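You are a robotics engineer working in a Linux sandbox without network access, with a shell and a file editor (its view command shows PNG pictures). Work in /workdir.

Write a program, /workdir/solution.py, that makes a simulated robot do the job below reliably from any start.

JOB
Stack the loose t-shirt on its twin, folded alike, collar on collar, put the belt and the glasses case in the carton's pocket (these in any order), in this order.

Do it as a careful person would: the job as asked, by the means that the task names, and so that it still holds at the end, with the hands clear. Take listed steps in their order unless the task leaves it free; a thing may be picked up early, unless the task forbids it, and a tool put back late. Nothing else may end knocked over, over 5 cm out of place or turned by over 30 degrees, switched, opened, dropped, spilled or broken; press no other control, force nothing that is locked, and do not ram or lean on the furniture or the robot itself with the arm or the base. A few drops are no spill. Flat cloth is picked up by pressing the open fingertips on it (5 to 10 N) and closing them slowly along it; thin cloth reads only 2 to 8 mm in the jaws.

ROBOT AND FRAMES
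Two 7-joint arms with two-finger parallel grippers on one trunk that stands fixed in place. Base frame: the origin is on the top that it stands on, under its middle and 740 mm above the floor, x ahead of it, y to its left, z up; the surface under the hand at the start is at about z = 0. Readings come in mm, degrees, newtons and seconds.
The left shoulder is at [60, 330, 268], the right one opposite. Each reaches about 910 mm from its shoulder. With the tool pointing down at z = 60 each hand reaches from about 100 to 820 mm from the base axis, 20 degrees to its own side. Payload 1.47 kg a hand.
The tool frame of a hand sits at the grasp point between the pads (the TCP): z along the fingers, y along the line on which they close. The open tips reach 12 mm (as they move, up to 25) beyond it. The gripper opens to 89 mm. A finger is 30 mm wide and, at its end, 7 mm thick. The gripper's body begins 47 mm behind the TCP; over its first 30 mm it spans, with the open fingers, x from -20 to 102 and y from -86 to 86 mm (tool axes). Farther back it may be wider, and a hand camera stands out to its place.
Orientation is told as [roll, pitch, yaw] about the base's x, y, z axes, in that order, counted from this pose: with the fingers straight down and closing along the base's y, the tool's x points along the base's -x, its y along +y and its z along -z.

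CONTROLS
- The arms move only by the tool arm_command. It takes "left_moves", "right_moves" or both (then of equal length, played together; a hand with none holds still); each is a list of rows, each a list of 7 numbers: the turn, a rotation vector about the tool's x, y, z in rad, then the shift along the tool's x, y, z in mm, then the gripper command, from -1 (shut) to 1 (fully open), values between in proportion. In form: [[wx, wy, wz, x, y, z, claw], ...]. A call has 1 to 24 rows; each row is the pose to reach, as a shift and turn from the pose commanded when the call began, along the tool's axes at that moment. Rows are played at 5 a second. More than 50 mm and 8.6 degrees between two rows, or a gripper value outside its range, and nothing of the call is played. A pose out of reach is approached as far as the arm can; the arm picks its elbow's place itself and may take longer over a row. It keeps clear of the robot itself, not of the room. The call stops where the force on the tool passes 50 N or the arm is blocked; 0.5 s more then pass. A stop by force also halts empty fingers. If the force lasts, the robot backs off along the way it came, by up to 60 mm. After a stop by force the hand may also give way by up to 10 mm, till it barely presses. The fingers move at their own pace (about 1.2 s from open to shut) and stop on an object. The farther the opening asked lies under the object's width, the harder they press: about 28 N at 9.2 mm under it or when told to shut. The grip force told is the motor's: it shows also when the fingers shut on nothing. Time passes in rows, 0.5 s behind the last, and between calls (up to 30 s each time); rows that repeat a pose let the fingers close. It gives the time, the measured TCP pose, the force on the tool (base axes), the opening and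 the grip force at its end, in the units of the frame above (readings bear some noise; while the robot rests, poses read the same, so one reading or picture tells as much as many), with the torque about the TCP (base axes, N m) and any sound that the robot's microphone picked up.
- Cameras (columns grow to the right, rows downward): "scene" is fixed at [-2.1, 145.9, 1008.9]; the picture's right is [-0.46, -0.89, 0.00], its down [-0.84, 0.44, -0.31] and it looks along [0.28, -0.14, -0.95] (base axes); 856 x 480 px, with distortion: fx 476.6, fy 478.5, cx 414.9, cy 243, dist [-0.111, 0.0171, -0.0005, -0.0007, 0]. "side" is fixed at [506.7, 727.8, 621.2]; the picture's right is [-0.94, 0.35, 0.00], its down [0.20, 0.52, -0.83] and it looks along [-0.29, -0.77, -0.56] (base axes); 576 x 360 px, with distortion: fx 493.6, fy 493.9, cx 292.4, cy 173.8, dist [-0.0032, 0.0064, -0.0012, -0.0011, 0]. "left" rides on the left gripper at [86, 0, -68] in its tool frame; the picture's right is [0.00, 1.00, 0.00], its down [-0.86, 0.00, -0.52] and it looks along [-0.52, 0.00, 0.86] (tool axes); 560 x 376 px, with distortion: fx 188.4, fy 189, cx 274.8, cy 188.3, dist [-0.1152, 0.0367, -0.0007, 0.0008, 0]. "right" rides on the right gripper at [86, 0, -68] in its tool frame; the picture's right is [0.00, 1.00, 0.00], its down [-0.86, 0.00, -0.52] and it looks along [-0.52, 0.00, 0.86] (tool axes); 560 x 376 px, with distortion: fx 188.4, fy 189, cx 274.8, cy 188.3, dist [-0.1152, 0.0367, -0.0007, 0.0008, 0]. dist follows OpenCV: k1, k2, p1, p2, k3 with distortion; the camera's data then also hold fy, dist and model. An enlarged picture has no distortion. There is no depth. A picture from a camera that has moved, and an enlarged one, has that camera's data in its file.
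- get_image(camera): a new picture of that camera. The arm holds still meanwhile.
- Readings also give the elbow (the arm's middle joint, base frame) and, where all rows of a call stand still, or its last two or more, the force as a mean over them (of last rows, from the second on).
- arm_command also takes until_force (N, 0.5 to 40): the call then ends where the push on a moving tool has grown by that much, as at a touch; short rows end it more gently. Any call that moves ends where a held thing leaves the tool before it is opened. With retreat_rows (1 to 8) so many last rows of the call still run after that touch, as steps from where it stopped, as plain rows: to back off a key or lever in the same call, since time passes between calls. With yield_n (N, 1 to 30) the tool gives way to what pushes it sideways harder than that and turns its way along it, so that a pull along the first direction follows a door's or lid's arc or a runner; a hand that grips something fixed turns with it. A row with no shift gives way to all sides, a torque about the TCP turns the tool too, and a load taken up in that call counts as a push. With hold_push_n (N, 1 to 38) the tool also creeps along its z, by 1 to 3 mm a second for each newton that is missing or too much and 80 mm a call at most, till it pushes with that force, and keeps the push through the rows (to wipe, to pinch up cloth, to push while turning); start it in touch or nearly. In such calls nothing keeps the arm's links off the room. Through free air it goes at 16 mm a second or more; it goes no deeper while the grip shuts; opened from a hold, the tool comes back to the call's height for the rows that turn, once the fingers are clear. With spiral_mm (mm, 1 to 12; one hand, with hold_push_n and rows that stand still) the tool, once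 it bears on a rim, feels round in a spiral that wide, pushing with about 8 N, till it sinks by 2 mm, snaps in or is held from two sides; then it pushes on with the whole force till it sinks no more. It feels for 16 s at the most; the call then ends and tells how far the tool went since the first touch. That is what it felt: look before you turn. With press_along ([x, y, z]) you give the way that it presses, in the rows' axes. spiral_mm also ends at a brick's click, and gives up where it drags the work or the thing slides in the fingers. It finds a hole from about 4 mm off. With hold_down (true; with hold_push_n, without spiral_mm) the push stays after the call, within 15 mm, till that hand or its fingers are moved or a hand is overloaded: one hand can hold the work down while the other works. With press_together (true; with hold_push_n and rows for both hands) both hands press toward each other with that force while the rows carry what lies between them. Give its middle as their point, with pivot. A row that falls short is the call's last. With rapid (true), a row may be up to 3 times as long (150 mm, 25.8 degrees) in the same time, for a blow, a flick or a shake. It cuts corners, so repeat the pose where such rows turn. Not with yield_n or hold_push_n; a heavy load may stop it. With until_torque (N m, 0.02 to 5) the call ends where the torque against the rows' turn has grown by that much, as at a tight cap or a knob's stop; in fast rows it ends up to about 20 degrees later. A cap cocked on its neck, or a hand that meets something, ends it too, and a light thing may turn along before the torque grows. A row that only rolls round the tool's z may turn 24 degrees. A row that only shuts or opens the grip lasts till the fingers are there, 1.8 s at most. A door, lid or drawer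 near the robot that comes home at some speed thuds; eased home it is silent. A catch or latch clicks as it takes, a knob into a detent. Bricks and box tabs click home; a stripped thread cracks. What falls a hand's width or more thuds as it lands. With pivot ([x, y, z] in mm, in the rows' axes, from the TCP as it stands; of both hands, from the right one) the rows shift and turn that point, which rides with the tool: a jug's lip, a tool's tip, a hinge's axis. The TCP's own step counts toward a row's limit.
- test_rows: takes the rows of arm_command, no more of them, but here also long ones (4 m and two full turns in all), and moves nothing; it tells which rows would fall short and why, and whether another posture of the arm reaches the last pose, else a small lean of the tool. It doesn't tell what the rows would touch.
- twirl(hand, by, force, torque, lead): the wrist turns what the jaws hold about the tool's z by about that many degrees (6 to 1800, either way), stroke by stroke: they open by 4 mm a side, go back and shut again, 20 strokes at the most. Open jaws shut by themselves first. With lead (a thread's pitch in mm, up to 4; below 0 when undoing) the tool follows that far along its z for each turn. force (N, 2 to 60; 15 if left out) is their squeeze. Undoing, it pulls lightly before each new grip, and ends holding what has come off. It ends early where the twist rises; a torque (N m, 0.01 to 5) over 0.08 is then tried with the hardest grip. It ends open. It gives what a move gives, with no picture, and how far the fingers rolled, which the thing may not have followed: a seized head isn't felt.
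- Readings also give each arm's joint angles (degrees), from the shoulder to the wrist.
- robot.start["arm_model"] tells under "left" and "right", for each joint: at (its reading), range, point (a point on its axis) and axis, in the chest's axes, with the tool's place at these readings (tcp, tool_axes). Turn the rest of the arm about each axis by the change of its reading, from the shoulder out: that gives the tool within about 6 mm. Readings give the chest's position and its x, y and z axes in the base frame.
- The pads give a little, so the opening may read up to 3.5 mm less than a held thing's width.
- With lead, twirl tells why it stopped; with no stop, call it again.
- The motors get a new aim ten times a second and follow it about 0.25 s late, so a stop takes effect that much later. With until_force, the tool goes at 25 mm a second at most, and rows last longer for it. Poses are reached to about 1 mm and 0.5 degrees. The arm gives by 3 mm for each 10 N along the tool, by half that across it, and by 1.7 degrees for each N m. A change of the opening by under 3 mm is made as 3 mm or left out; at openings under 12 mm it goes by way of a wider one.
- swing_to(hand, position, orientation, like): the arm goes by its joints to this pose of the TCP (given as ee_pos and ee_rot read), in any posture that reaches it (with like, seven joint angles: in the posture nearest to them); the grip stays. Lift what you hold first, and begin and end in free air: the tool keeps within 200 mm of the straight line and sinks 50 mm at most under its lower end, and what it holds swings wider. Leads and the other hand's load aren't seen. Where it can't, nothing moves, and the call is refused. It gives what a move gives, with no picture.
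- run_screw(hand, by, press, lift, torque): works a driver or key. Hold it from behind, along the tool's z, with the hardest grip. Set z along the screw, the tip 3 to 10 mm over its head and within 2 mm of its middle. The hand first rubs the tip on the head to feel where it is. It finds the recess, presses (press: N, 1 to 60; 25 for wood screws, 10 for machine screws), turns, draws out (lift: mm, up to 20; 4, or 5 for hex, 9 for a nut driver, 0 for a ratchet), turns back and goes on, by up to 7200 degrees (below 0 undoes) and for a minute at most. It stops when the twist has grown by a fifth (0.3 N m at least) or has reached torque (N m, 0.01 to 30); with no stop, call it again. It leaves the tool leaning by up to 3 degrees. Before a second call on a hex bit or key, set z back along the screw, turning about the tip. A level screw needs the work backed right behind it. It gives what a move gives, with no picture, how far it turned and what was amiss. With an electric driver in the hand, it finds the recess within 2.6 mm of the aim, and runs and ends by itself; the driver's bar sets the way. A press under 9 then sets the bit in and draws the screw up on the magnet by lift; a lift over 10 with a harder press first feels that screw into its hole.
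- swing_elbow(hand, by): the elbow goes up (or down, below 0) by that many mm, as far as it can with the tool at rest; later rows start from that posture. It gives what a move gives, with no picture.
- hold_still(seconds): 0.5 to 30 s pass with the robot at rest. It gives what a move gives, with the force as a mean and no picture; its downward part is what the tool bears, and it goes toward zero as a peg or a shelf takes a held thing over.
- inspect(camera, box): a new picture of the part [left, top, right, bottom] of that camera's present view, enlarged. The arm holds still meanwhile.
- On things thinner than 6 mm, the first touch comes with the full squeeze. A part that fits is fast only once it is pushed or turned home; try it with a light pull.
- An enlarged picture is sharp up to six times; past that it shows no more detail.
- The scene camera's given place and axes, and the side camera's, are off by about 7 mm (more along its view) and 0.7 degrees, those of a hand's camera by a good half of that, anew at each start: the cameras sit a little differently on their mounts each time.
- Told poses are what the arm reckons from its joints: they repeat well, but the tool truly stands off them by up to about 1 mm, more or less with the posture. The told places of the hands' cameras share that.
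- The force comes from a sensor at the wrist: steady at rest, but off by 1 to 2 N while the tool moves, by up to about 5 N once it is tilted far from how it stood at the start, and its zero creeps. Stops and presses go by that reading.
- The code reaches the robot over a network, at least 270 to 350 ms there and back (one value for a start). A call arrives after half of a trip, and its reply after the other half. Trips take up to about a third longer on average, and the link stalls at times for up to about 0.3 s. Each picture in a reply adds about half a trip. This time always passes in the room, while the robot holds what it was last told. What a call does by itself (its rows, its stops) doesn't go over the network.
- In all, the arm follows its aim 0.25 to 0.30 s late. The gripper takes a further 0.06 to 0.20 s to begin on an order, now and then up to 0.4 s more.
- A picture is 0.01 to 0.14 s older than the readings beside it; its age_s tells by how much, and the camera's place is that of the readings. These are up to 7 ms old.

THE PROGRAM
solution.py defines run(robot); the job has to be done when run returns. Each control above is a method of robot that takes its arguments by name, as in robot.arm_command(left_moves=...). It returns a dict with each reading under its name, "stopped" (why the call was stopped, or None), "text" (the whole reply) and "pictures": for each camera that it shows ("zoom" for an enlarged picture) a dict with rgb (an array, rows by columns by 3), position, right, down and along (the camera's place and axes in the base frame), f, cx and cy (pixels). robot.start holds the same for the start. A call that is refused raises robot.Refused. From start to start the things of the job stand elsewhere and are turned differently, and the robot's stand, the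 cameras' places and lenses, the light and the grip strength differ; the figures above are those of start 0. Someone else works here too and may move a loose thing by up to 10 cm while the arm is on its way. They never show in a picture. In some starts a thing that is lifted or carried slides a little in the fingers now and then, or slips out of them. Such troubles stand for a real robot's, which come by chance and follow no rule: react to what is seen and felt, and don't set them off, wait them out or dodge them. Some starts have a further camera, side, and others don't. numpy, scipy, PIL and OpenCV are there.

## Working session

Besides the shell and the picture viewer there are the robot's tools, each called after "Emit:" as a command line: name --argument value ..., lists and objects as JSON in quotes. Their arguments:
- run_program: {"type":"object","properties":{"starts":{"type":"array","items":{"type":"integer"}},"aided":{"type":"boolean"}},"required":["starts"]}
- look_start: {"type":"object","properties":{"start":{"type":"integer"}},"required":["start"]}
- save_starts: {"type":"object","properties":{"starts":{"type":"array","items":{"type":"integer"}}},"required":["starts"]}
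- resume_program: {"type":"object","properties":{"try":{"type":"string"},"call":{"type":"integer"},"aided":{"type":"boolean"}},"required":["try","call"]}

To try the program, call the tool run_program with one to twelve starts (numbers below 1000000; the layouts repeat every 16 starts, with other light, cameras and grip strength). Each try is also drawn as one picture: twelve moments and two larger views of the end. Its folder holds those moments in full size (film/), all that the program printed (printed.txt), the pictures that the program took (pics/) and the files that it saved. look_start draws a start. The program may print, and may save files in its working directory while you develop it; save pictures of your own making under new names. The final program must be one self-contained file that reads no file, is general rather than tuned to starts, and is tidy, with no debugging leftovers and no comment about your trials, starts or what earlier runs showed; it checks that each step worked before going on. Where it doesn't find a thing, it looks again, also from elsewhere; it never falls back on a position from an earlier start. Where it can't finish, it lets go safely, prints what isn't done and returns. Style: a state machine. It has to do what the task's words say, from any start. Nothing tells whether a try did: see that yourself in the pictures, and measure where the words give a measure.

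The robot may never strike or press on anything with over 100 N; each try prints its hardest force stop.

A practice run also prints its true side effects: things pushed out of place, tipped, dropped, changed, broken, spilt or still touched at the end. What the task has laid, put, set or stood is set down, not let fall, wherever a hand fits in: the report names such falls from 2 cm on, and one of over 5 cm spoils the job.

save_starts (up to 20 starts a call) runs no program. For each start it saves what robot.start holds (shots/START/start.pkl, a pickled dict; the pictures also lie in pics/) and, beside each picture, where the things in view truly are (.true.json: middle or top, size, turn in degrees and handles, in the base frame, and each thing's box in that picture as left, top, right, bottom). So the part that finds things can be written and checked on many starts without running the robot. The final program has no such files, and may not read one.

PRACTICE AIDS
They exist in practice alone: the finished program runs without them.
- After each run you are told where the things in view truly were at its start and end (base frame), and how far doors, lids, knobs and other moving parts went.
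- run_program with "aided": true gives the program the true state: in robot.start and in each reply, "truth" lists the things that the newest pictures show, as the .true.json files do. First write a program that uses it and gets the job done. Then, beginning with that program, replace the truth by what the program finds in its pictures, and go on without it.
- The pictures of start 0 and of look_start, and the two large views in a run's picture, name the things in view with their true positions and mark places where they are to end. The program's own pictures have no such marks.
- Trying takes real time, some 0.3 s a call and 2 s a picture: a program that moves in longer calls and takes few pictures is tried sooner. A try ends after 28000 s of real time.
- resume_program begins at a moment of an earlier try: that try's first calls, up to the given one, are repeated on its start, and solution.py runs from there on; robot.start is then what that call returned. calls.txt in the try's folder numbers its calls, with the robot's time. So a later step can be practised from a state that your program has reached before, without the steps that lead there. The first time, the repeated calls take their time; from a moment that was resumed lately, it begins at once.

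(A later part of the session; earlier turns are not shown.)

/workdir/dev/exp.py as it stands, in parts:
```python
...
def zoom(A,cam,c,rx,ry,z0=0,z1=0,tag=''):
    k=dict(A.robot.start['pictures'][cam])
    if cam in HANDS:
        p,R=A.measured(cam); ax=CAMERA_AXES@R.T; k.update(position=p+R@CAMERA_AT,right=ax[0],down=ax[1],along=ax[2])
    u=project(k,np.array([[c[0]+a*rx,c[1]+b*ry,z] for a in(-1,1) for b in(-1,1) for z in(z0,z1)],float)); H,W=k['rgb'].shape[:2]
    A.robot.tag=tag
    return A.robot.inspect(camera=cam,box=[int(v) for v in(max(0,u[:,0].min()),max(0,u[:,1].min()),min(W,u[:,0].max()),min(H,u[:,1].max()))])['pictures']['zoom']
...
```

Emit:
run_program --starts '[1036,1037,1038,1039,1040,1041,1042,1043,1044,1045,1046,1047]'

```text
start 1036: the program ran to its end; ended at 354 s after 159 calls; force stops 0; side effects: none; picture: runs/038_start1036/film.png
truly, at the start (base frame, mm): yellow t-shirt middle [532.0, -78.0, 30.0], its own corners (two of the hem, then the upper outer ends) [[502.0, -101.0, 8.0], [529.0, -97.0, 1.0], [607.0, -149.0, 1.0], [482.0, 13.0, 1.0]], the middle of its top edge [568.0, -44.0, 1.0], 21% lying open; belt middle [89.0, 180.0, 13.0], turned -5.0 degrees; carton's pocket top [514.0, 114.0, 4.0], turned -90.0 degrees; glasses case middle [231.0, 212.0, 18.0], turned 170.0 degrees; folded yellow t-shirt middle [511.0, 276.0, 14.0], turned -90.0 degrees; returns carton middle [514.0, 233.0, 23.0], turned -90.0 degrees; scrap tray middle [378.0, 517.0, 20.0], turned -90.0 degrees; blue roller middle [398.0, 654.0, 40.0], turned -90.0 degrees
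truly, at the end (base frame, mm): yellow t-shirt middle [500.0, 281.0, 37.0], its own corners (two of the hem, then the upper outer ends) [[607.0, 312.0, 39.0], [592.0, 243.0, 37.0], [540.0, 254.0, 34.0], [540.0, 331.0, 33.0]], the middle of its top edge [613.0, 275.0, 27.0], 27% lying open; belt middle [439.0, 116.0, 17.0], turned -35.0 degrees; carton's pocket top [514.0, 114.0, 4.0], turned -90.0 degrees; glasses case middle [565.0, 112.0, 22.0], turned -91.0 degrees; little bottle middle [324.0, -497.0, 39.0], turned -45.0 degrees; little bottle middle [456.0, -501.0, 39.0], turned -120.0 degrees; soap middle [390.0, -525.0, 28.0], turned -82.0 degrees; nail brush middle [324.0, -565.0, 35.0], turned -96.0 degrees; little bottle middle [456.0, -565.0, 39.0], turned -95.0 degrees; scrap tray middle [378.0, 517.0, 20.0], turned -90.0 degrees; soap middle [390.0, -605.0, 28.0], turned -96.0 degrees; little bottle middle [456.0, -629.0, 39.0], turned -70.0 degrees; gift box middle [338.0, -565.0, 17.0], turned 0.0 degrees; blue roller middle [398.0, 654.0, 40.0], turned -90.0 degrees; folded yellow t-shirt middle [513.0, 276.0, 14.0], turned -90.0 degrees; blue roller middle [398.0, 706.0, 40.0], turned -90.0 degrees

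start 1037: the program ran to its end; ended at 364 s after 161 calls; force stops 0; side effects: none; picture: runs/038_start1037/film.png
truly, at the start (base frame, mm): yellow t-shirt middle [459.0, -116.0, 30.0], its own corners (two of the hem, then the upper outer ends) [[425.0, -133.0, 8.0], [452.0, -135.0, 1.0], [519.0, -200.0, 1.0], [426.0, -17.0, 1.0]], the middle of its top edge [500.0, -89.0, 1.0], 21% lying open; belt middle [101.0, 72.0, 13.0], turned -163.0 degrees; carton's pocket top [421.0, 106.0, 4.0], turned -92.0 degrees; glasses case middle [88.0, 187.0, 18.0], turned -106.0 degrees; folded yellow t-shirt middle [424.0, 268.0, 14.0], turned -93.0 degrees; returns carton middle [425.0, 225.0, 23.0], turned -92.0 degrees; scrap tray middle [328.0, 517.0, 20.0], turned -90.0 degrees
truly, at the end (base frame, mm): yellow t-shirt middle [412.0, 271.0, 36.0], its own corners (two of the hem, then the upper outer ends) [[501.0, 305.0, 35.0], [494.0, 230.0, 32.0], [445.0, 246.0, 39.0], [473.0, 308.0, 38.0]], the middle of its top edge [525.0, 261.0, 26.0], 27% lying open; belt middle [346.0, 107.0, 17.0], turned 105.0 degrees; carton's pocket top [421.0, 106.0, 4.0], turned -92.0 degrees; glasses case middle [474.0, 103.0, 22.0], turned -92.0 degrees; little bottle middle [406.0, -501.0, 39.0], turned -120.0 degrees; soap middle [340.0, -525.0, 28.0], turned -82.0 degrees; little bottle middle [406.0, -565.0, 39.0], turned -95.0 degrees; little bottle middle [274.0, -497.0, 39.0], turned -45.0 degrees; nail brush middle [274.0, -565.0, 35.0], turned -96.0 degrees; scrap tray middle [328.0, 517.0, 20.0], turned -90.0 degrees; soap middle [340.0, -605.0, 28.0], turned -96.0 degrees; little bottle middle [406.0, -629.0, 39.0], turned -70.0 degrees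; blue roller middle [348.0, 654.0, 40.0], turned -90.0 degrees; folded yellow t-shirt middle [425.0, 268.0, 14.0], turned -93.0 degrees; gift box middle [288.0, -565.0, 17.0], turned 0.0 degrees; returns carton middle [425.0, 225.0, 23.0], turned -92.0 degrees

start 1038: the program ran to its end; ended at 406 s after 182 calls; force stops 0; side effects: none; picture: runs/038_start1038/film.png
truly, at the start (base frame, mm): yellow t-shirt middle [467.0, -48.0, 30.0], its own corners (two of the hem, then the upper outer ends) [[431.0, -60.0, 7.0], [459.0, -65.0, 1.0], [516.0, -138.0, 1.0], [449.0, 55.0, 1.0]], the middle of its top edge [512.0, -26.0, 1.0], 22% lying open; belt middle [172.0, 134.0, 13.0], turned -139.0 degrees; carton's pocket top [503.0, 161.0, 4.0], turned -86.0 degrees; glasses case middle [257.0, 268.0, 18.0], turned -42.0 degrees; folded yellow t-shirt middle [489.0, 322.0, 14.0], turned -86.0 degrees; returns carton middle [495.0, 279.0, 23.0], turned -86.0 degrees; little bottle middle [456.0, -451.0, 39.0], turned -120.0 degrees; scrap tray middle [378.0, 567.0, 20.0], turned -90.0 degrees
truly, at the end (base frame, mm): yellow t-shirt middle [482.0, 319.0, 37.0], its own corners (two of the hem, then the upper outer ends) [[568.0, 330.0, 42.0], [576.0, 281.0, 31.0], [502.0, 293.0, 38.0], [522.0, 368.0, 35.0]], the middle of its top edge [590.0, 324.0, 27.0], 27% lying open; belt middle [427.0, 157.0, 17.0], turned -167.0 degrees; carton's pocket top [504.0, 161.0, 4.0], turned -87.0 degrees; glasses case middle [557.0, 164.0, 22.0], turned -86.0 degrees; little bottle middle [324.0, -447.0, 39.0], turned -45.0 degrees; soap middle [390.0, -475.0, 28.0], turned -82.0 degrees; nail brush middle [324.0, -515.0, 35.0], turned -96.0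 degrees; little bottle middle [456.0, -451.0, 39.0], turned -120.0 degrees; little bottle middle [456.0, -515.0, 39.0], turned -95.0 degrees; soap middle [390.0, -555.0, 28.0], turned -96.0 degrees; little bottle middle [456.0, -579.0, 39.0], turned -70.0 degrees; gift box middle [338.0, -515.0, 17.0], turned 0.0 degrees; scrap tray middle [378.0, 567.0, 20.0], turned -90.0 degrees; folded yellow t-shirt middle [492.0, 323.0, 14.0], turned -87.0 degrees; returns carton middle [496.0, 280.0, 23.0], turned -87.0 degrees; blue roller middle [398.0, 704.0, 40.0], turned -90.0 degrees

start 1039: the program ran to its end; ended at 358 s after 159 calls; force stops 0; side effects: none; picture: runs/038_start1039/film.png
truly, at the start (base frame, mm): yellow t-shirt middle [487.0, -119.0, 30.0], its own corners (two of the hem, then the upper outer ends) [[456.0, -142.0, 8.0], [484.0, -138.0, 1.0], [561.0, -191.0, 1.0], [439.0, -27.0, 1.0]], the middle of its top edge [523.0, -85.0, 1.0], 21% lying open; belt middle [221.0, 90.0, 13.0], turned 105.0 degrees; carton's pocket top [431.0, 114.0, 4.0], turned -93.0 degrees; glasses case middle [89.0, 192.0, 18.0], turned 180.0 degrees; returns carton middle [437.0, 233.0, 23.0], turned -93.0 degrees; folded yellow t-shirt middle [437.0, 276.0, 14.0], turned -94.0 degrees; scrap tray middle [378.0, 517.0, 20.0], turned -90.0 degrees
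truly, at the end (base frame, mm): yellow t-shirt middle [428.0, 279.0, 37.0], its own corners (two of the hem, then the upper outer ends) [[514.0, 289.0, 36.0], [515.0, 209.0, 34.0], [457.0, 246.0, 32.0], [496.0, 318.0, 40.0]], the middle of its top edge [531.0, 262.0, 26.0], 28% lying open; belt middle [356.0, 116.0, 17.0], turned 75.0 degrees; carton's pocket top [431.0, 114.0, 4.0], turned -93.0 degrees; glasses case middle [488.0, 110.0, 22.0], turned -94.0 degrees; little bottle middle [324.0, -497.0, 39.0], turned -45.0 degrees; little bottle middle [456.0, -501.0, 39.0], turned -120.0 degrees; soap middle [390.0, -525.0, 28.0], turned -82.0 degrees; nail brush middle [324.0, -565.0, 35.0], turned -96.0 degrees; little bottle middle [456.0, -565.0, 39.0], turned -95.0 degrees; scrap tray middle [378.0, 517.0, 20.0], turned -90.0 degrees; soap middle [390.0, -605.0, 28.0], turned -96.0 degrees; little bottle middle [456.0, -629.0, 39.0], turned -70.0 degrees; gift box middle [338.0, -565.0, 17.0], turned 0.0 degrees; folded yellow t-shirt middle [438.0, 275.0, 14.0], turned -94.0 degrees; blue roller middle [398.0, 654.0, 40.0], turned -90.0 degrees; returns carton middle [438.0, 233.0, 23.0], turned -93.0 degrees

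start 1040: the program ran to its end; ended at 379 s after 164 calls; force stops 0; side effects: none; picture: runs/038_start1040/film.png
truly, at the start (base frame, mm): yellow t-shirt middle [536.0, -81.0, 30.0], its own corners (two of the hem, then the upper outer ends) [[505.0, -103.0, 7.0], [533.0, -100.0, 1.0], [609.0, -153.0, 1.0], [488.0, 11.0, 1.0]], the middle of its top edge [573.0, -47.0, 1.0], 21% lying open; belt middle [129.0, 42.0, 13.0], turned -114.0 degrees; carton's pocket top [446.0, 108.0, 4.0], turned -88.0 degrees; glasses case middle [225.0, 121.0, 18.0], turned 17.0 degrees; folded yellow t-shirt middle [437.0, 269.0, 14.0], turned -88.0 degrees; returns carton middle [441.0, 227.0, 23.0], turned -88.0 degrees; scrap tray middle [378.0, 517.0, 20.0], turned -90.0 degrees; little bottle middle [456.0, -501.0, 39.0], turned -120.0 degrees; little bottle middle [324.0, -497.0, 39.0], turned -45.0 degrees; soap middle [390.0, -525.0, 28.0], turned -82.0 degrees
truly, at the end (base frame, mm): yellow t-shirt middle [433.0, 270.0, 38.0], its own corners (two of the hem, then the upper outer ends) [[522.0, 288.0, 45.0], [516.0, 244.0, 35.0], [477.0, 230.0, 33.0], [467.0, 336.0, 36.0]], the middle of its top edge [545.0, 279.0, 26.0], 27% lying open; belt middle [372.0, 103.0, 17.0], turned -171.0 degrees; carton's pocket top [446.0, 108.0, 4.0], turned -88.0 degrees; glasses case middle [501.0, 109.0, 22.0], turned 92.0 degrees; little bottle middle [324.0, -497.0, 39.0], turned -45.0 degrees; little bottle middle [456.0, -501.0, 39.0], turned -120.0 degrees; soap middle [390.0, -525.0, 28.0], turned -82.0 degrees; nail brush middle [324.0, -565.0, 35.0], turned -96.0 degrees; little bottle middle [456.0, -565.0, 39.0], turned -95.0 degrees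; scrap tray middle [378.0, 517.0, 20.0], turned -90.0 degrees; soap middle [390.0, -605.0, 28.0], turned -96.0 degrees; little bottle middle [456.0, -629.0, 39.0], turned -70.0 degrees; gift box middle [338.0, -565.0, 17.0], turned 0.0 degrees; blue roller middle [398.0, 654.0, 40.0], turned -90.0 degrees; folded yellow t-shirt middle [438.0, 269.0, 14.0], turned -88.0 degrees; returns carton middle [441.0, 227.0, 23.0], turned -88.0 degrees

start 1041: the program ran to its end; ended at 409 s after 181 calls; force stops 0; side effects: none; picture: runs/038_start1041/film.png
truly, at the start (base frame, mm): yellow t-shirt middle [431.0, 84.0, 30.0], its own corners (two of the hem, then the upper outer ends) [[404.0, 58.0, 8.0], [431.0, 65.0, 1.0], [514.0, 23.0, 1.0], [371.0, 170.0, 1.0]], the middle of its top edge [463.0, 123.0, 1.0], 22% lying open; belt middle [192.0, 356.0, 13.0], turned -164.0 degrees; carton's pocket top [463.0, 307.0, 4.0], turned -92.0 degrees; glasses case middle [209.0, 522.0, 18.0], turned 22.0 degrees; thumb nut middle [311.0, 985.0, 70.0], turned -90.0 degrees; scrap tray middle [378.0, 717.0, 20.0], turned -90.0 degrees; guide bar middle [311.0, 985.0, 54.0], turned -90.0 degrees; blue roller middle [398.0, 854.0, 40.0], turned -90.0 degrees
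truly, at the end (base frame, mm): yellow t-shirt middle [464.0, 467.0, 38.0], its own corners (two of the hem, then the upper outer ends) [[547.0, 465.0, 35.0], [543.0, 454.0, 39.0], [502.0, 401.0, 41.0], [485.0, 531.0, 41.0]], the middle of its top edge [574.0, 462.0, 26.0], 26% lying open; belt middle [391.0, 317.0, 17.0], turned 104.0 degrees; carton's pocket top [465.0, 306.0, 4.0], turned -92.0 degrees; glasses case middle [517.0, 304.0, 22.0], turned -92.0 degrees; little bottle middle [456.0, -429.0, 39.0], turned -70.0 degrees; soap middle [390.0, -405.0, 28.0], turned -96.0 degrees; nail brush middle [324.0, -365.0, 35.0], turned -96.0 degrees; little bottle middle [456.0, -365.0, 39.0], turned -95.0 degrees; folded yellow t-shirt middle [468.0, 468.0, 14.0], turned -92.0 degrees; returns carton middle [469.0, 425.0, 23.0], turned -92.0 degrees; soap middle [390.0, -325.0, 28.0], turned -82.0 degrees; little bottle middle [324.0, -297.0, 39.0], turned -45.0 degrees; gift box middle [338.0, -365.0, 17.0], turned 0.0 degrees; little bottle middle [456.0, -301.0, 39.0], turned -120.0 degrees; pink towel middle [339.0, -646.0, 4.0], its own corners [[188.0, -502.0, 3.0], [196.0, -780.0, 7.0], [487.0, -793.0, 3.0], [487.0, -497.0, 3.0]], 97% lying open; scrap tray middle [378.0, 717.0, 20.0], turned -90.0 degrees

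start 1042: the program ran to its end; ended at 359 s after 160 calls; force stops 0; side effects: none; picture: runs/038_start1042/film.png
truly, at the start (base frame, mm): yellow t-shirt middle [463.0, -113.0, 30.0], its own corners (two of the hem, then the upper outer ends) [[428.0, -128.0, 7.0], [455.0, -131.0, 1.0], [516.0, -202.0, 1.0], [440.0, -12.0, 1.0]], the middle of its top edge [507.0, -90.0, 1.0], 21% lying open; belt middle [243.0, 125.0, 13.0], turned -174.0 degrees; carton's pocket top [433.0, 116.0, 4.0], turned -90.0 degrees; glasses case middle [176.0, 239.0, 18.0], turned 157.0 degrees; returns carton middle [433.0, 235.0, 23.0], turned -90.0 degrees; folded yellow t-shirt middle [431.0, 277.0, 14.0], turned -91.0 degrees
truly, at the end (base frame, mm): yellow t-shirt middle [425.0, 275.0, 37.0], its own corners (two of the hem, then the upper outer ends) [[513.0, 282.0, 40.0], [506.0, 236.0, 35.0], [460.0, 231.0, 38.0], [475.0, 335.0, 34.0]], the middle of its top edge [535.0, 277.0, 26.0], 28% lying open; belt middle [358.0, 113.0, 17.0], turned 96.0 degrees; carton's pocket top [433.0, 116.0, 4.0], turned -90.0 degrees; glasses case middle [486.0, 114.0, 22.0], turned -91.0 degrees; little bottle middle [324.0, -497.0, 39.0], turned -45.0 degrees; little bottle middle [456.0, -501.0, 39.0], turned -120.0 degrees; soap middle [390.0, -525.0, 28.0], turned -82.0 degrees; nail brush middle [324.0, -565.0, 35.0], turned -96.0 degrees; little bottle middle [456.0, -565.0, 39.0], turned -95.0 degrees; scrap tray middle [378.0, 517.0, 20.0], turned -90.0 degrees; soap middle [390.0, -605.0, 28.0], turned -96.0 degrees; little bottle middle [456.0, -629.0, 39.0], turned -70.0 degrees; gift box middle [338.0, -565.0, 17.0], turned 0.0 degrees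; folded yellow t-shirt middle [432.0, 278.0, 14.0], turned -91.0 degrees; blue roller middle [398.0, 654.0, 40.0], turned -90.0 degrees; returns carton middle [433.0, 235.0, 23.0], turned -90.0 degrees

start 1043: the program ran to its end; ended at 369 s after 162 calls; force stops 0; side effects: none; picture: runs/038_start1043/film.png
truly, at the start (base frame, mm): yellow t-shirt middle [456.0, -105.0, 30.0], its own corners (two of the hem, then the upper outer ends) [[419.0, -113.0, 7.0], [446.0, -121.0, 1.0], [495.0, -200.0, 1.0], [448.0, -1.0, 1.0]], the middle of its top edge [503.0, -88.0, 1.0], 21% lying open; belt middle [217.0, 68.0, 13.0], turned 11.0 degrees; carton's pocket top [457.0, 116.0, 4.0], turned -91.0 degrees; glasses case middle [80.0, 150.0, 18.0], turned -31.0 degrees; returns carton middle [460.0, 235.0, 23.0], turned -91.0 degrees; folded yellow t-shirt middle [458.0, 277.0, 14.0], turned -92.0 degrees; scrap tray middle [328.0, 517.0, 20.0], turned -90.0 degrees
truly, at the end (base frame, mm): yellow t-shirt middle [456.0, 283.0, 37.0], its own corners (two of the hem, then the upper outer ends) [[539.0, 295.0, 39.0], [536.0, 269.0, 34.0], [518.0, 235.0, 34.0], [501.0, 354.0, 35.0]], the middle of its top edge [571.0, 271.0, 26.0], 28% lying open; belt middle [385.0, 115.0, 17.0], turned -21.0 degrees; carton's pocket top [457.0, 116.0, 4.0], turned -91.0 degrees; glasses case middle [513.0, 115.0, 22.0], turned -91.0 degrees; little bottle middle [406.0, -501.0, 39.0], turned -120.0 degrees; soap middle [340.0, -525.0, 28.0], turned -82.0 degrees; little bottle middle [406.0, -565.0, 39.0], turned -95.0 degrees; little bottle middle [274.0, -497.0, 39.0], turned -45.0 degrees; nail brush middle [274.0, -565.0, 35.0], turned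 -96.0 degrees; soap middle [340.0, -605.0, 28.0], turned -96.0 degrees; scrap tray middle [328.0, 517.0, 20.0], turned -90.0 degrees; little bottle middle [406.0, -629.0, 39.0], turned -70.0 degrees; blue roller middle [348.0, 654.0, 40.0], turned -90.0 degrees; gift box middle [288.0, -565.0, 17.0], turned 0.0 degrees; folded yellow t-shirt middle [459.0, 277.0, 14.0], turned -92.0 degrees; returns carton middle [460.0, 235.0, 23.0], turned -91.0 degrees

start 1044: the program ran to its end; ended at 367 s after 164 calls; force stops 0; side effects: none; picture: runs/038_start1044/film.png
truly, at the start (base frame, mm): yellow t-shirt middle [518.0, -103.0, 30.0], its own corners (two of the hem, then the upper outer ends) [[482.0, -115.0, 8.0], [510.0, -120.0, 1.0], [567.0, -193.0, 1.0], [500.0, 0.0, 1.0]], the middle of its top edge [563.0, -81.0, 2.0], 21% lying open; belt middle [139.0, 177.0, 13.0], turned -34.0 degrees; carton's pocket top [453.0, 116.0, 4.0], turned -92.0 degrees; glasses case middle [231.0, 173.0, 18.0], turned 179.0 degrees; folded yellow t-shirt middle [456.0, 278.0, 14.0], turned -92.0 degrees; returns carton middle [457.0, 235.0, 23.0], turned -92.0 degrees; scrap tray middle [378.0, 517.0, 20.0], turned -90.0 degrees
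truly, at the end (base frame, mm): yellow t-shirt middle [445.0, 274.0, 38.0], its own corners (two of the hem, then the upper outer ends) [[539.0, 270.0, 41.0], [536.0, 242.0, 35.0], [480.0, 236.0, 36.0], [473.0, 316.0, 41.0]], the middle of its top edge [552.0, 271.0, 30.0], 25% lying open; belt middle [380.0, 116.0, 17.0], turned -67.0 degrees; carton's pocket top [453.0, 116.0, 4.0], turned -92.0 degrees; glasses case middle [508.0, 112.0, 22.0], turned -92.0 degrees; little bottle middle [324.0, -497.0, 39.0], turned -45.0 degrees; little bottle middle [456.0, -501.0, 39.0], turned -120.0 degrees; soap middle [390.0, -525.0, 28.0], turned -82.0 degrees; nail brush middle [324.0, -565.0, 35.0], turned -96.0 degrees; little bottle middle [456.0, -565.0, 39.0], turned -95.0 degrees; scrap tray middle [378.0, 517.0, 20.0], turned -90.0 degrees; soap middle [390.0, -605.0, 28.0], turned -96.0 degrees; little bottle middle [456.0, -629.0, 39.0], turned -70.0 degrees; gift box middle [338.0, -565.0, 17.0], turned 0.0 degrees; blue roller middle [398.0, 654.0, 40.0], turned -90.0 degrees; folded yellow t-shirt middle [457.0, 278.0, 14.0], turned -92.0 degrees; returns carton middle [457.0, 235.0, 23.0], turned -92.0 degrees

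start 1045: the program ran to its end; ended at 371 s after 159 calls; force stops 0; side effects: none; picture: runs/038_start1045/film.png
truly, at the start (base frame, mm): yellow t-shirt middle [488.0, -113.0, 30.0], its own corners (two of the hem, then the upper outer ends) [[454.0, -129.0, 7.0], [481.0, -131.0, 1.0], [545.0, -199.0, 1.0], [461.0, -13.0, 1.0]], the middle of its top edge [531.0, -88.0, 1.0], 21% lying open; belt middle [227.0, 73.0, 13.0], turned -96.0 degrees; carton's pocket top [431.0, 110.0, 4.0], turned -92.0 degrees; glasses case middle [173.0, 235.0, 18.0], turned 42.0 degrees; folded yellow t-shirt middle [435.0, 272.0, 14.0], turned -93.0 degrees; returns carton middle [436.0, 229.0, 23.0], turned -92.0 degrees; scrap tray middle [378.0, 517.0, 20.0], turned -90.0 degrees
truly, at the end (base frame, mm): yellow t-shirt middle [427.0, 274.0, 37.0], its own corners (two of the hem, then the upper outer ends) [[518.0, 271.0, 36.0], [511.0, 215.0, 36.0], [463.0, 219.0, 35.0], [454.0, 336.0, 40.0]], the middle of its top edge [536.0, 275.0, 27.0], 27% lying open; belt middle [358.0, 113.0, 17.0], turned -158.0 degrees; carton's pocket top [431.0, 110.0, 4.0], turned -92.0 degrees; glasses case middle [487.0, 107.0, 22.0], turned 87.0 degrees; little bottle middle [324.0, -497.0, 39.0], turned -45.0 degrees; little bottle middle [456.0, -501.0, 39.0], turned -120.0 degrees; soap middle [390.0, -525.0, 28.0], turned -82.0 degrees; nail brush middle [324.0, -565.0, 35.0], turned -96.0 degrees; little bottle middle [456.0, -565.0, 39.0], turned -95.0 degrees; scrap tray middle [378.0, 517.0, 20.0], turned -90.0 degrees; soap middle [390.0, -605.0, 28.0], turned -96.0 degrees; little bottle middle [456.0, -629.0, 39.0], turned -70.0 degrees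; gift box middle [338.0, -565.0, 17.0], turned 0.0 degrees; blue roller middle [398.0, 654.0, 40.0], turned -90.0 degrees; folded yellow t-shirt middle [436.0, 272.0, 14.0], turned -93.0 degrees; returns carton middle [436.0, 229.0, 23.0], turned -92.0 degrees

start 1046: the program ran to its end; ended at 361 s after 159 calls; force stops 0; side effects: none; picture: runs/038_start1046/film.png
truly, at the start (base frame, mm): yellow t-shirt middle [490.0, -109.0, 30.0], its own corners (two of the hem, then the upper outer ends) [[452.0, -110.0, 8.0], [476.0, -123.0, 1.0], [510.0, -210.0, 1.0], [502.0, -6.0, 1.0]], the middle of its top edge [539.0, -101.0, 1.0], 21% lying open; belt middle [187.0, 109.0, 13.0], turned -90.0 degrees; carton's pocket top [436.0, 104.0, 4.0], turned -89.0 degrees; glasses case middle [186.0, 244.0, 18.0], turned -31.0 degrees; folded yellow t-shirt middle [431.0, 266.0, 14.0], turned -90.0 degrees; returns carton middle [434.0, 223.0, 23.0], turned -89.0 degrees; scrap tray middle [378.0, 517.0, 20.0], turned -90.0 degrees
truly, at the end (base frame, mm): yellow t-shirt middle [427.0, 275.0, 37.0], its own corners (two of the hem, then the upper outer ends) [[514.0, 306.0, 32.0], [497.0, 246.0, 31.0], [472.0, 194.0, 36.0], [470.0, 316.0, 35.0]], the middle of its top edge [544.0, 265.0, 26.0], 27% lying open; belt middle [362.0, 100.0, 17.0], turned -117.0 degrees; carton's pocket top [436.0, 104.0, 4.0], turned -89.0 degrees; glasses case middle [488.0, 105.0, 22.0], turned 91.0 degrees; little bottle middle [324.0, -497.0, 39.0], turned -45.0 degrees; little bottle middle [456.0, -501.0, 39.0], turned -120.0 degrees; soap middle [390.0, -525.0, 28.0], turned -82.0 degrees; nail brush middle [324.0, -565.0, 35.0], turned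 -96.0 degrees; little bottle middle [456.0, -565.0, 39.0], turned -95.0 degrees; scrap tray middle [378.0, 517.0, 20.0], turned -90.0 degrees; soap middle [390.0, -605.0, 28.0], turned -96.0 degrees; little bottle middle [456.0, -629.0, 39.0], turned -70.0 degrees; gift box middle [338.0, -565.0, 17.0], turned 0.0 degrees; blue roller middle [398.0, 654.0, 40.0], turned -90.0 degrees; folded yellow t-shirt middle [432.0, 266.0, 14.0], turned -89.0 degrees; returns carton middle [434.0, 223.0, 23.0], turned -89.0 degrees

start 1047: the program ran to its end; ended at 350 s after 159 calls; force stops 0; side effects: none; picture: runs/038_start1047/film.png
truly, at the start (base frame, mm): yellow t-shirt middle [506.0, -122.0, 30.0], its own corners (two of the hem, then the upper outer ends) [[470.0, -133.0, 8.0], [496.0, -139.0, 1.0], [550.0, -216.0, 1.0], [494.0, -19.0, 1.0]], the middle of its top edge [552.0, -104.0, 1.0], 22% lying open; belt middle [176.0, 89.0, 13.0], turned 110.0 degrees; carton's pocket top [507.0, 114.0, 4.0], turned -86.0 degrees; glasses case middle [225.0, 294.0, 18.0], turned 164.0 degrees; folded yellow t-shirt middle [494.0, 275.0, 14.0], turned -87.0 degrees; returns carton middle [500.0, 233.0, 23.0], turned -86.0 degrees; scrap tray middle [378.0, 517.0, 20.0], turned -90.0 degrees
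truly, at the end (base frame, mm): yellow t-shirt middle [490.0, 279.0, 37.0], its own corners (two of the hem, then the upper outer ends) [[578.0, 297.0, 42.0], [578.0, 266.0, 36.0], [528.0, 249.0, 34.0], [530.0, 331.0, 37.0]], the middle of its top edge [602.0, 281.0, 26.0], 27% lying open; belt middle [439.0, 103.0, 17.0], turned 83.0 degrees; carton's pocket top [507.0, 114.0, 4.0], turned -86.0 degrees; glasses case middle [571.0, 119.0, 22.0], turned 94.0 degrees; little bottle middle [324.0, -497.0, 39.0], turned -45.0 degrees; little bottle middle [456.0, -501.0, 39.0], turned -120.0 degrees; soap middle [390.0, -525.0, 28.0], turned -82.0 degrees; nail brush middle [324.0, -565.0, 35.0], turned -96.0 degrees; little bottle middle [456.0, -565.0, 39.0], turned -95.0 degrees; scrap tray middle [378.0, 517.0, 20.0], turned -90.0 degrees; soap middle [390.0, -605.0, 28.0], turned -96.0 degrees; little bottle middle [456.0, -629.0, 39.0], turned -70.0 degrees; gift box middle [338.0, -565.0, 17.0], turned 0.0 degrees; blue roller middle [398.0, 654.0, 40.0], turned -90.0 degrees; folded yellow t-shirt middle [495.0, 275.0, 14.0], turned -87.0 degrees; blue roller middle [398.0, 706.0, 40.0], turned -90.0 degrees
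```

```bash
cd /workdir && cp solution.py dev/final_038.py && for d in runs/038_*; do echo "$d: $(cat $d/printed.txt | tr '\n' ';')"; done; cat dev/fpile.py; python3 dev/fpile.py 038
```

```text
runs/038_start1036: 
runs/038_start1037: 
runs/038_start1038: 
runs/038_start1039: 
runs/038_start1040: 
runs/038_start1041: 
runs/038_start1042: 
runs/038_start1043: 
runs/038_start1044: 
runs/038_start1045: 
runs/038_start1046: 
runs/038_start1047: 
# fpile.py RUN [out]: spy-less runs; last pile against the twin, with a plan view of each
import sys,glob,json,numpy as np,cv2
sys.path.insert(0,'/workdir/dev'); import final_033 as S
def load(f):
    p={k:np.array(v) if isinstance(v,list) else v for k,v in json.load(open(f[:-3]+'json')).items()}; p['rgb']=cv2.imread(f)[...,::-1].copy(); return p
def plan(f,white):
    p=load(f); H,W=p['rgb'].shape[:2]; r=p['along']+p['right']*(W/2-p['cx'])/p['f']+p['down']*(H/2-p['cy'])/p['f']; t=(45-p['position'][2])/r[2]; c=(p['position']+t*r)[:2]
    return S.Plan(p,white,c,(215,235),45),p
if __name__=='__main__':
  A=[]; ims=[]
  for d in sorted(glob.glob('runs/%s_start*'%sys.argv[1])):
    z=sorted(glob.glob(d+'/pics/*zoom.png')); white=S.table_colour(load(sorted(glob.glob(d+'/pics/*_left.png'))[1])['rgb'])
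    P,p=plan(z[2],white); C=S.find_carton(P); o=[o for o in P.outlines(P.shirt,25000) if C.gap(o).max()<0][0]
    tw=C.local(C.origin+(o-C.origin)*460/435); T=S.Box(C.origin+(o-C.origin)*460/435); tp=C.local(T.origin)
    P,p=plan(z[-1],white); C=S.find_carton(P); F=S.Frame(C.point(*tp),C.angle); o=P.outlines(P.shirt,20000)[0]; L=F.local(o)
    sail=P.xy[P.sail&P.within(o)]; n=S.Shirt(P,o,C.angle+180).neck()
    v=[*(L.max(0)-T.size/2),*(-L.min(0)-T.size/2),*(F.local(n) if n is not None else (np.nan,)*2),*F.local(sail.mean(0))]; A.append(v)
    land=sum(load(f)['position'][2]<350 and load(f)['position'][2]>250 for f in z)//2
    print(d[5:],'twin',T.size.round(),'front,left,back,right',np.round(v[:4]).astype(int),'larger',np.round(np.ptp(L,axis=0)-T.size),'tips',np.round(v[4:6]),'sail',np.round(v[6:]),'landings',land)
    g=np.stack(np.meshgrid(np.arange(140,-140,-.66),np.arange(125,-125,-.66),indexing='ij'),-1); xy=F.origin+g@np.array([F.ahead,F.left])
    px=S.project(p,np.insert(xy.reshape(-1,2),2,45,axis=1)).astype(np.float32).reshape(g.shape); im=cv2.remap(p['rgb'],px,None,1)[...,::-1]
    im=np.clip(im*(190/np.percentile(im[...,2],85)),0,255).astype(np.uint8); q=tw-tp
    cv2.polylines(im,[np.stack([(125-q[:,1])/.66,(140-q[:,0])/.66],-1).round().astype(np.int32)],True,(255,0,0),1)
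    cv2.putText(im,d.split('start')[1]+' L%d'%land,(3,14),0,.5,(0,255,0),1); ims.append(im)
  print(np.nanmean(A,0).round(1),np.nanstd(A,0).round(1))
  while len(ims)%4: ims.append(ims[0]*0)
  cv2.imwrite('/tmp/a.png',np.vstack([np.hstack(ims[i:i+4]) for i in range(0,len(ims),4)]))
038_start1036 twin [223. 184.] front,left,back,right [ 2 10  9  2] larger [11. 12.] tips [111.   3.] sail [-19.   5.] landings 1
038_start1037 twin [220. 182.] front,left,back,right [0 6 7 0] larger [7. 7.] tips [110.  -2.] sail [-14.  -2.] landings 1
038_start1038 twin [221. 183.] front,left,back,right [ 1 -6  9  7] larger [11.  1.] tips [111.  -1.] sail [-16.   0.] landings 1
038_start1039 twin [218. 180.] front,left,back,right [1 1 8 5] larger [9. 6.] tips [107.  -8.] sail [-17.   7.] landings 1
038_start1040 twin [217. 181.] front,left,back,right [10 -1  1  2] larger [11.  1.] tips [117.   5.] sail [-8.  3.] landings 2
038_start1041 twin [226. 186.] front,left,back,right [10 -4 -1 -4] larger [ 9. -8.] tips [122.  -5.] sail [-7. -1.] landings 1
038_start1042 twin [219. 181.] front,left,back,right [5 1 4 6] larger [9. 7.] tips [112.  -0.] sail [-13.   4.] landings 1
038_start1043 twin [221. 184.] front,left,back,right [ 9  1 -1  3] larger [8. 5.] tips [119.  -4.] sail [-9.  8.] landings 1
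038_start1044 twin [219. 182.] front,left,back,right [ 0 -9  2  2] larger [ 3. -7.] tips [107.  -5.] sail [-21.   5.] landings 2
038_start1045 twin [218. 181.] front,left,back,right [-1  1  6  7] larger [5. 7.] tips [106.   5.] sail [-15.  11.] landings 1
038_start1046 twin [221. 182.] front,left,back,right [13 13  3 -2] larger [15. 11.] tips [121.  -8.] sail [-2.  7.] landings 1
038_start1047 twin [213. 178.] front,left,back,right [ 7  1 -1 -1] larger [ 6. -0.] tips [113.  -1.] sail [-8.  1.] landings 1
[  4.7   1.3   3.9   2.3 113.   -1.9 -12.4   4.1] [4.4 6.  3.7 3.4 5.2 4.2 5.4 3.8]
```

View /tmp/a.png

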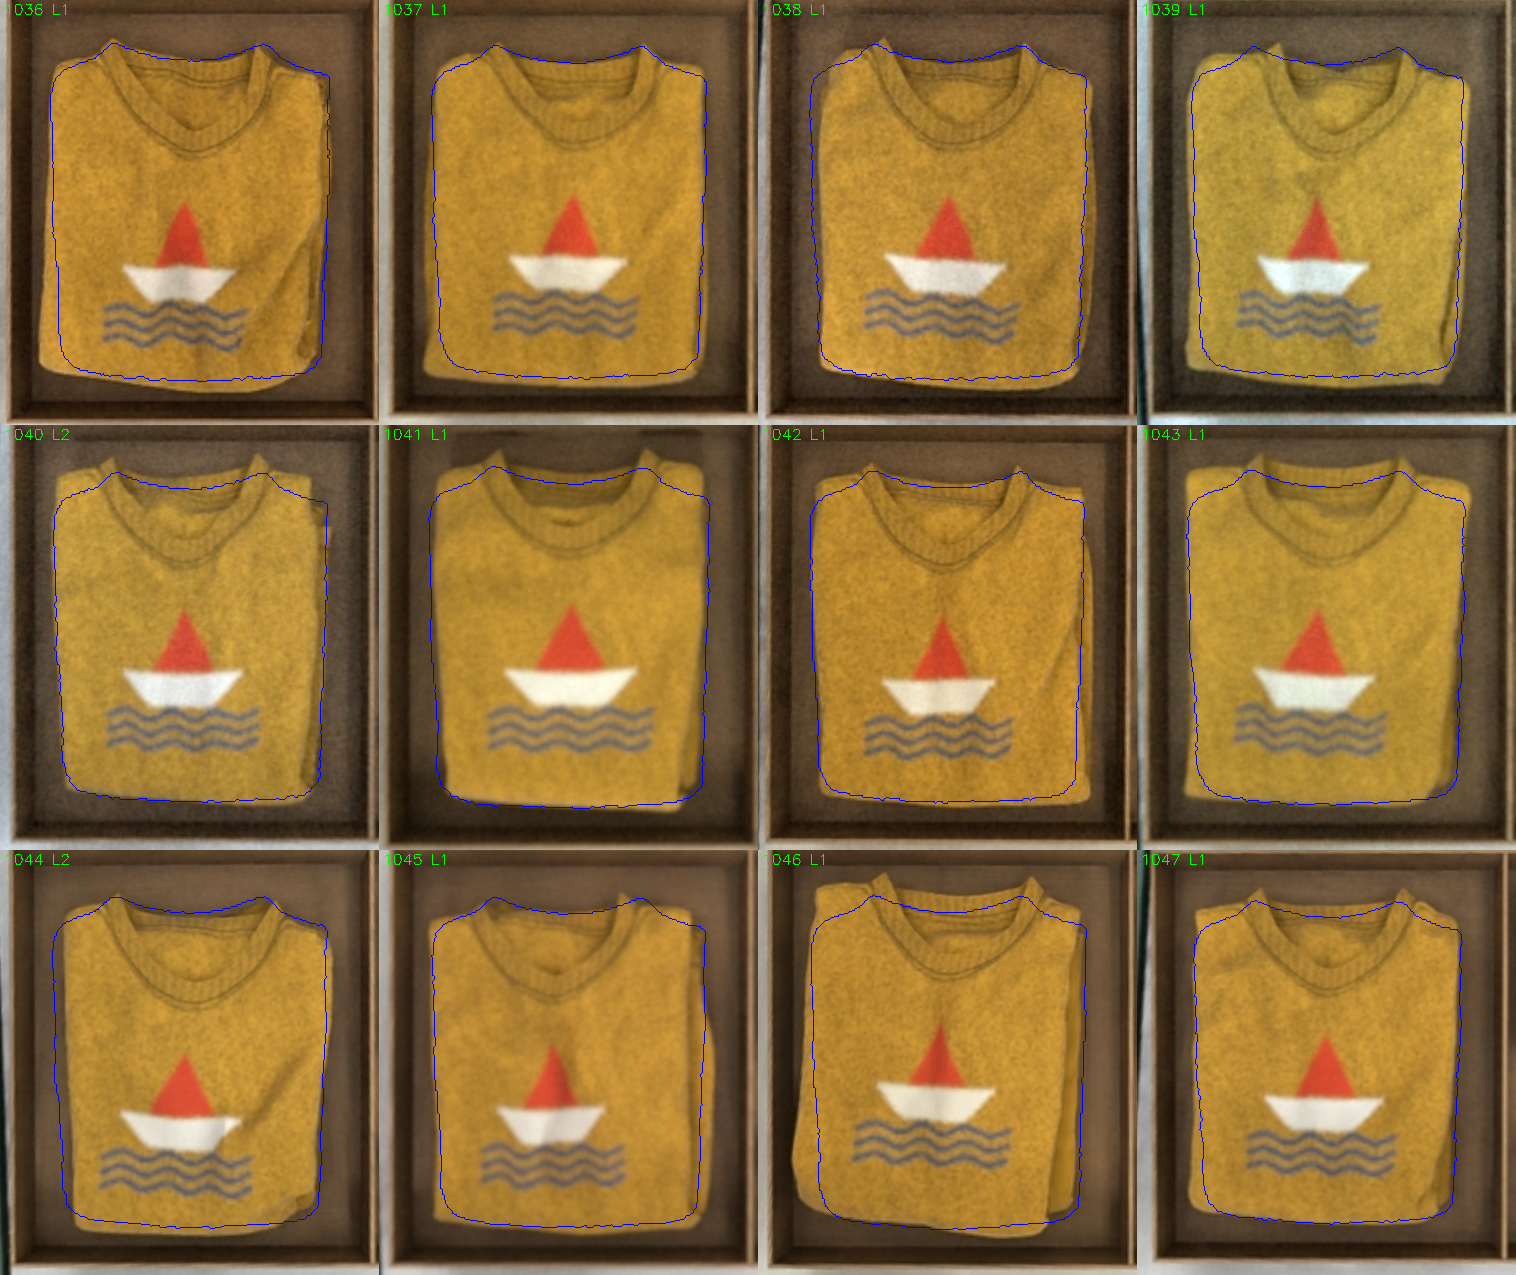

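```bash
cd /workdir && ls runs/038_start1036/film && python3 - <<'EOF'
import glob,cv2,numpy as np
ims=[]
for d in sorted(glob.glob('runs/038_start*')):
    f=sorted(glob.glob(d+'/pics/*zoom.png'))[-1]; im=cv2.resize(cv2.imread(f),(380,340)); cv2.putText(im,d[-4:],(3,16),0,.6,(0,255,0),2); ims.append(im)
cv2.imwrite('/tmp/b.png',np.vstack([np.hstack(ims[i:i+4]) for i in range(0,12,4)]))
EOF
```

```text
00_0s.png
01_19s.png
02_53s.png
03_73s.png
04_90s.png
05_115s.png
06_146s.png
07_175s.png
08_211s.png
09_248s.png
10_310s.png
11_354s.png
```

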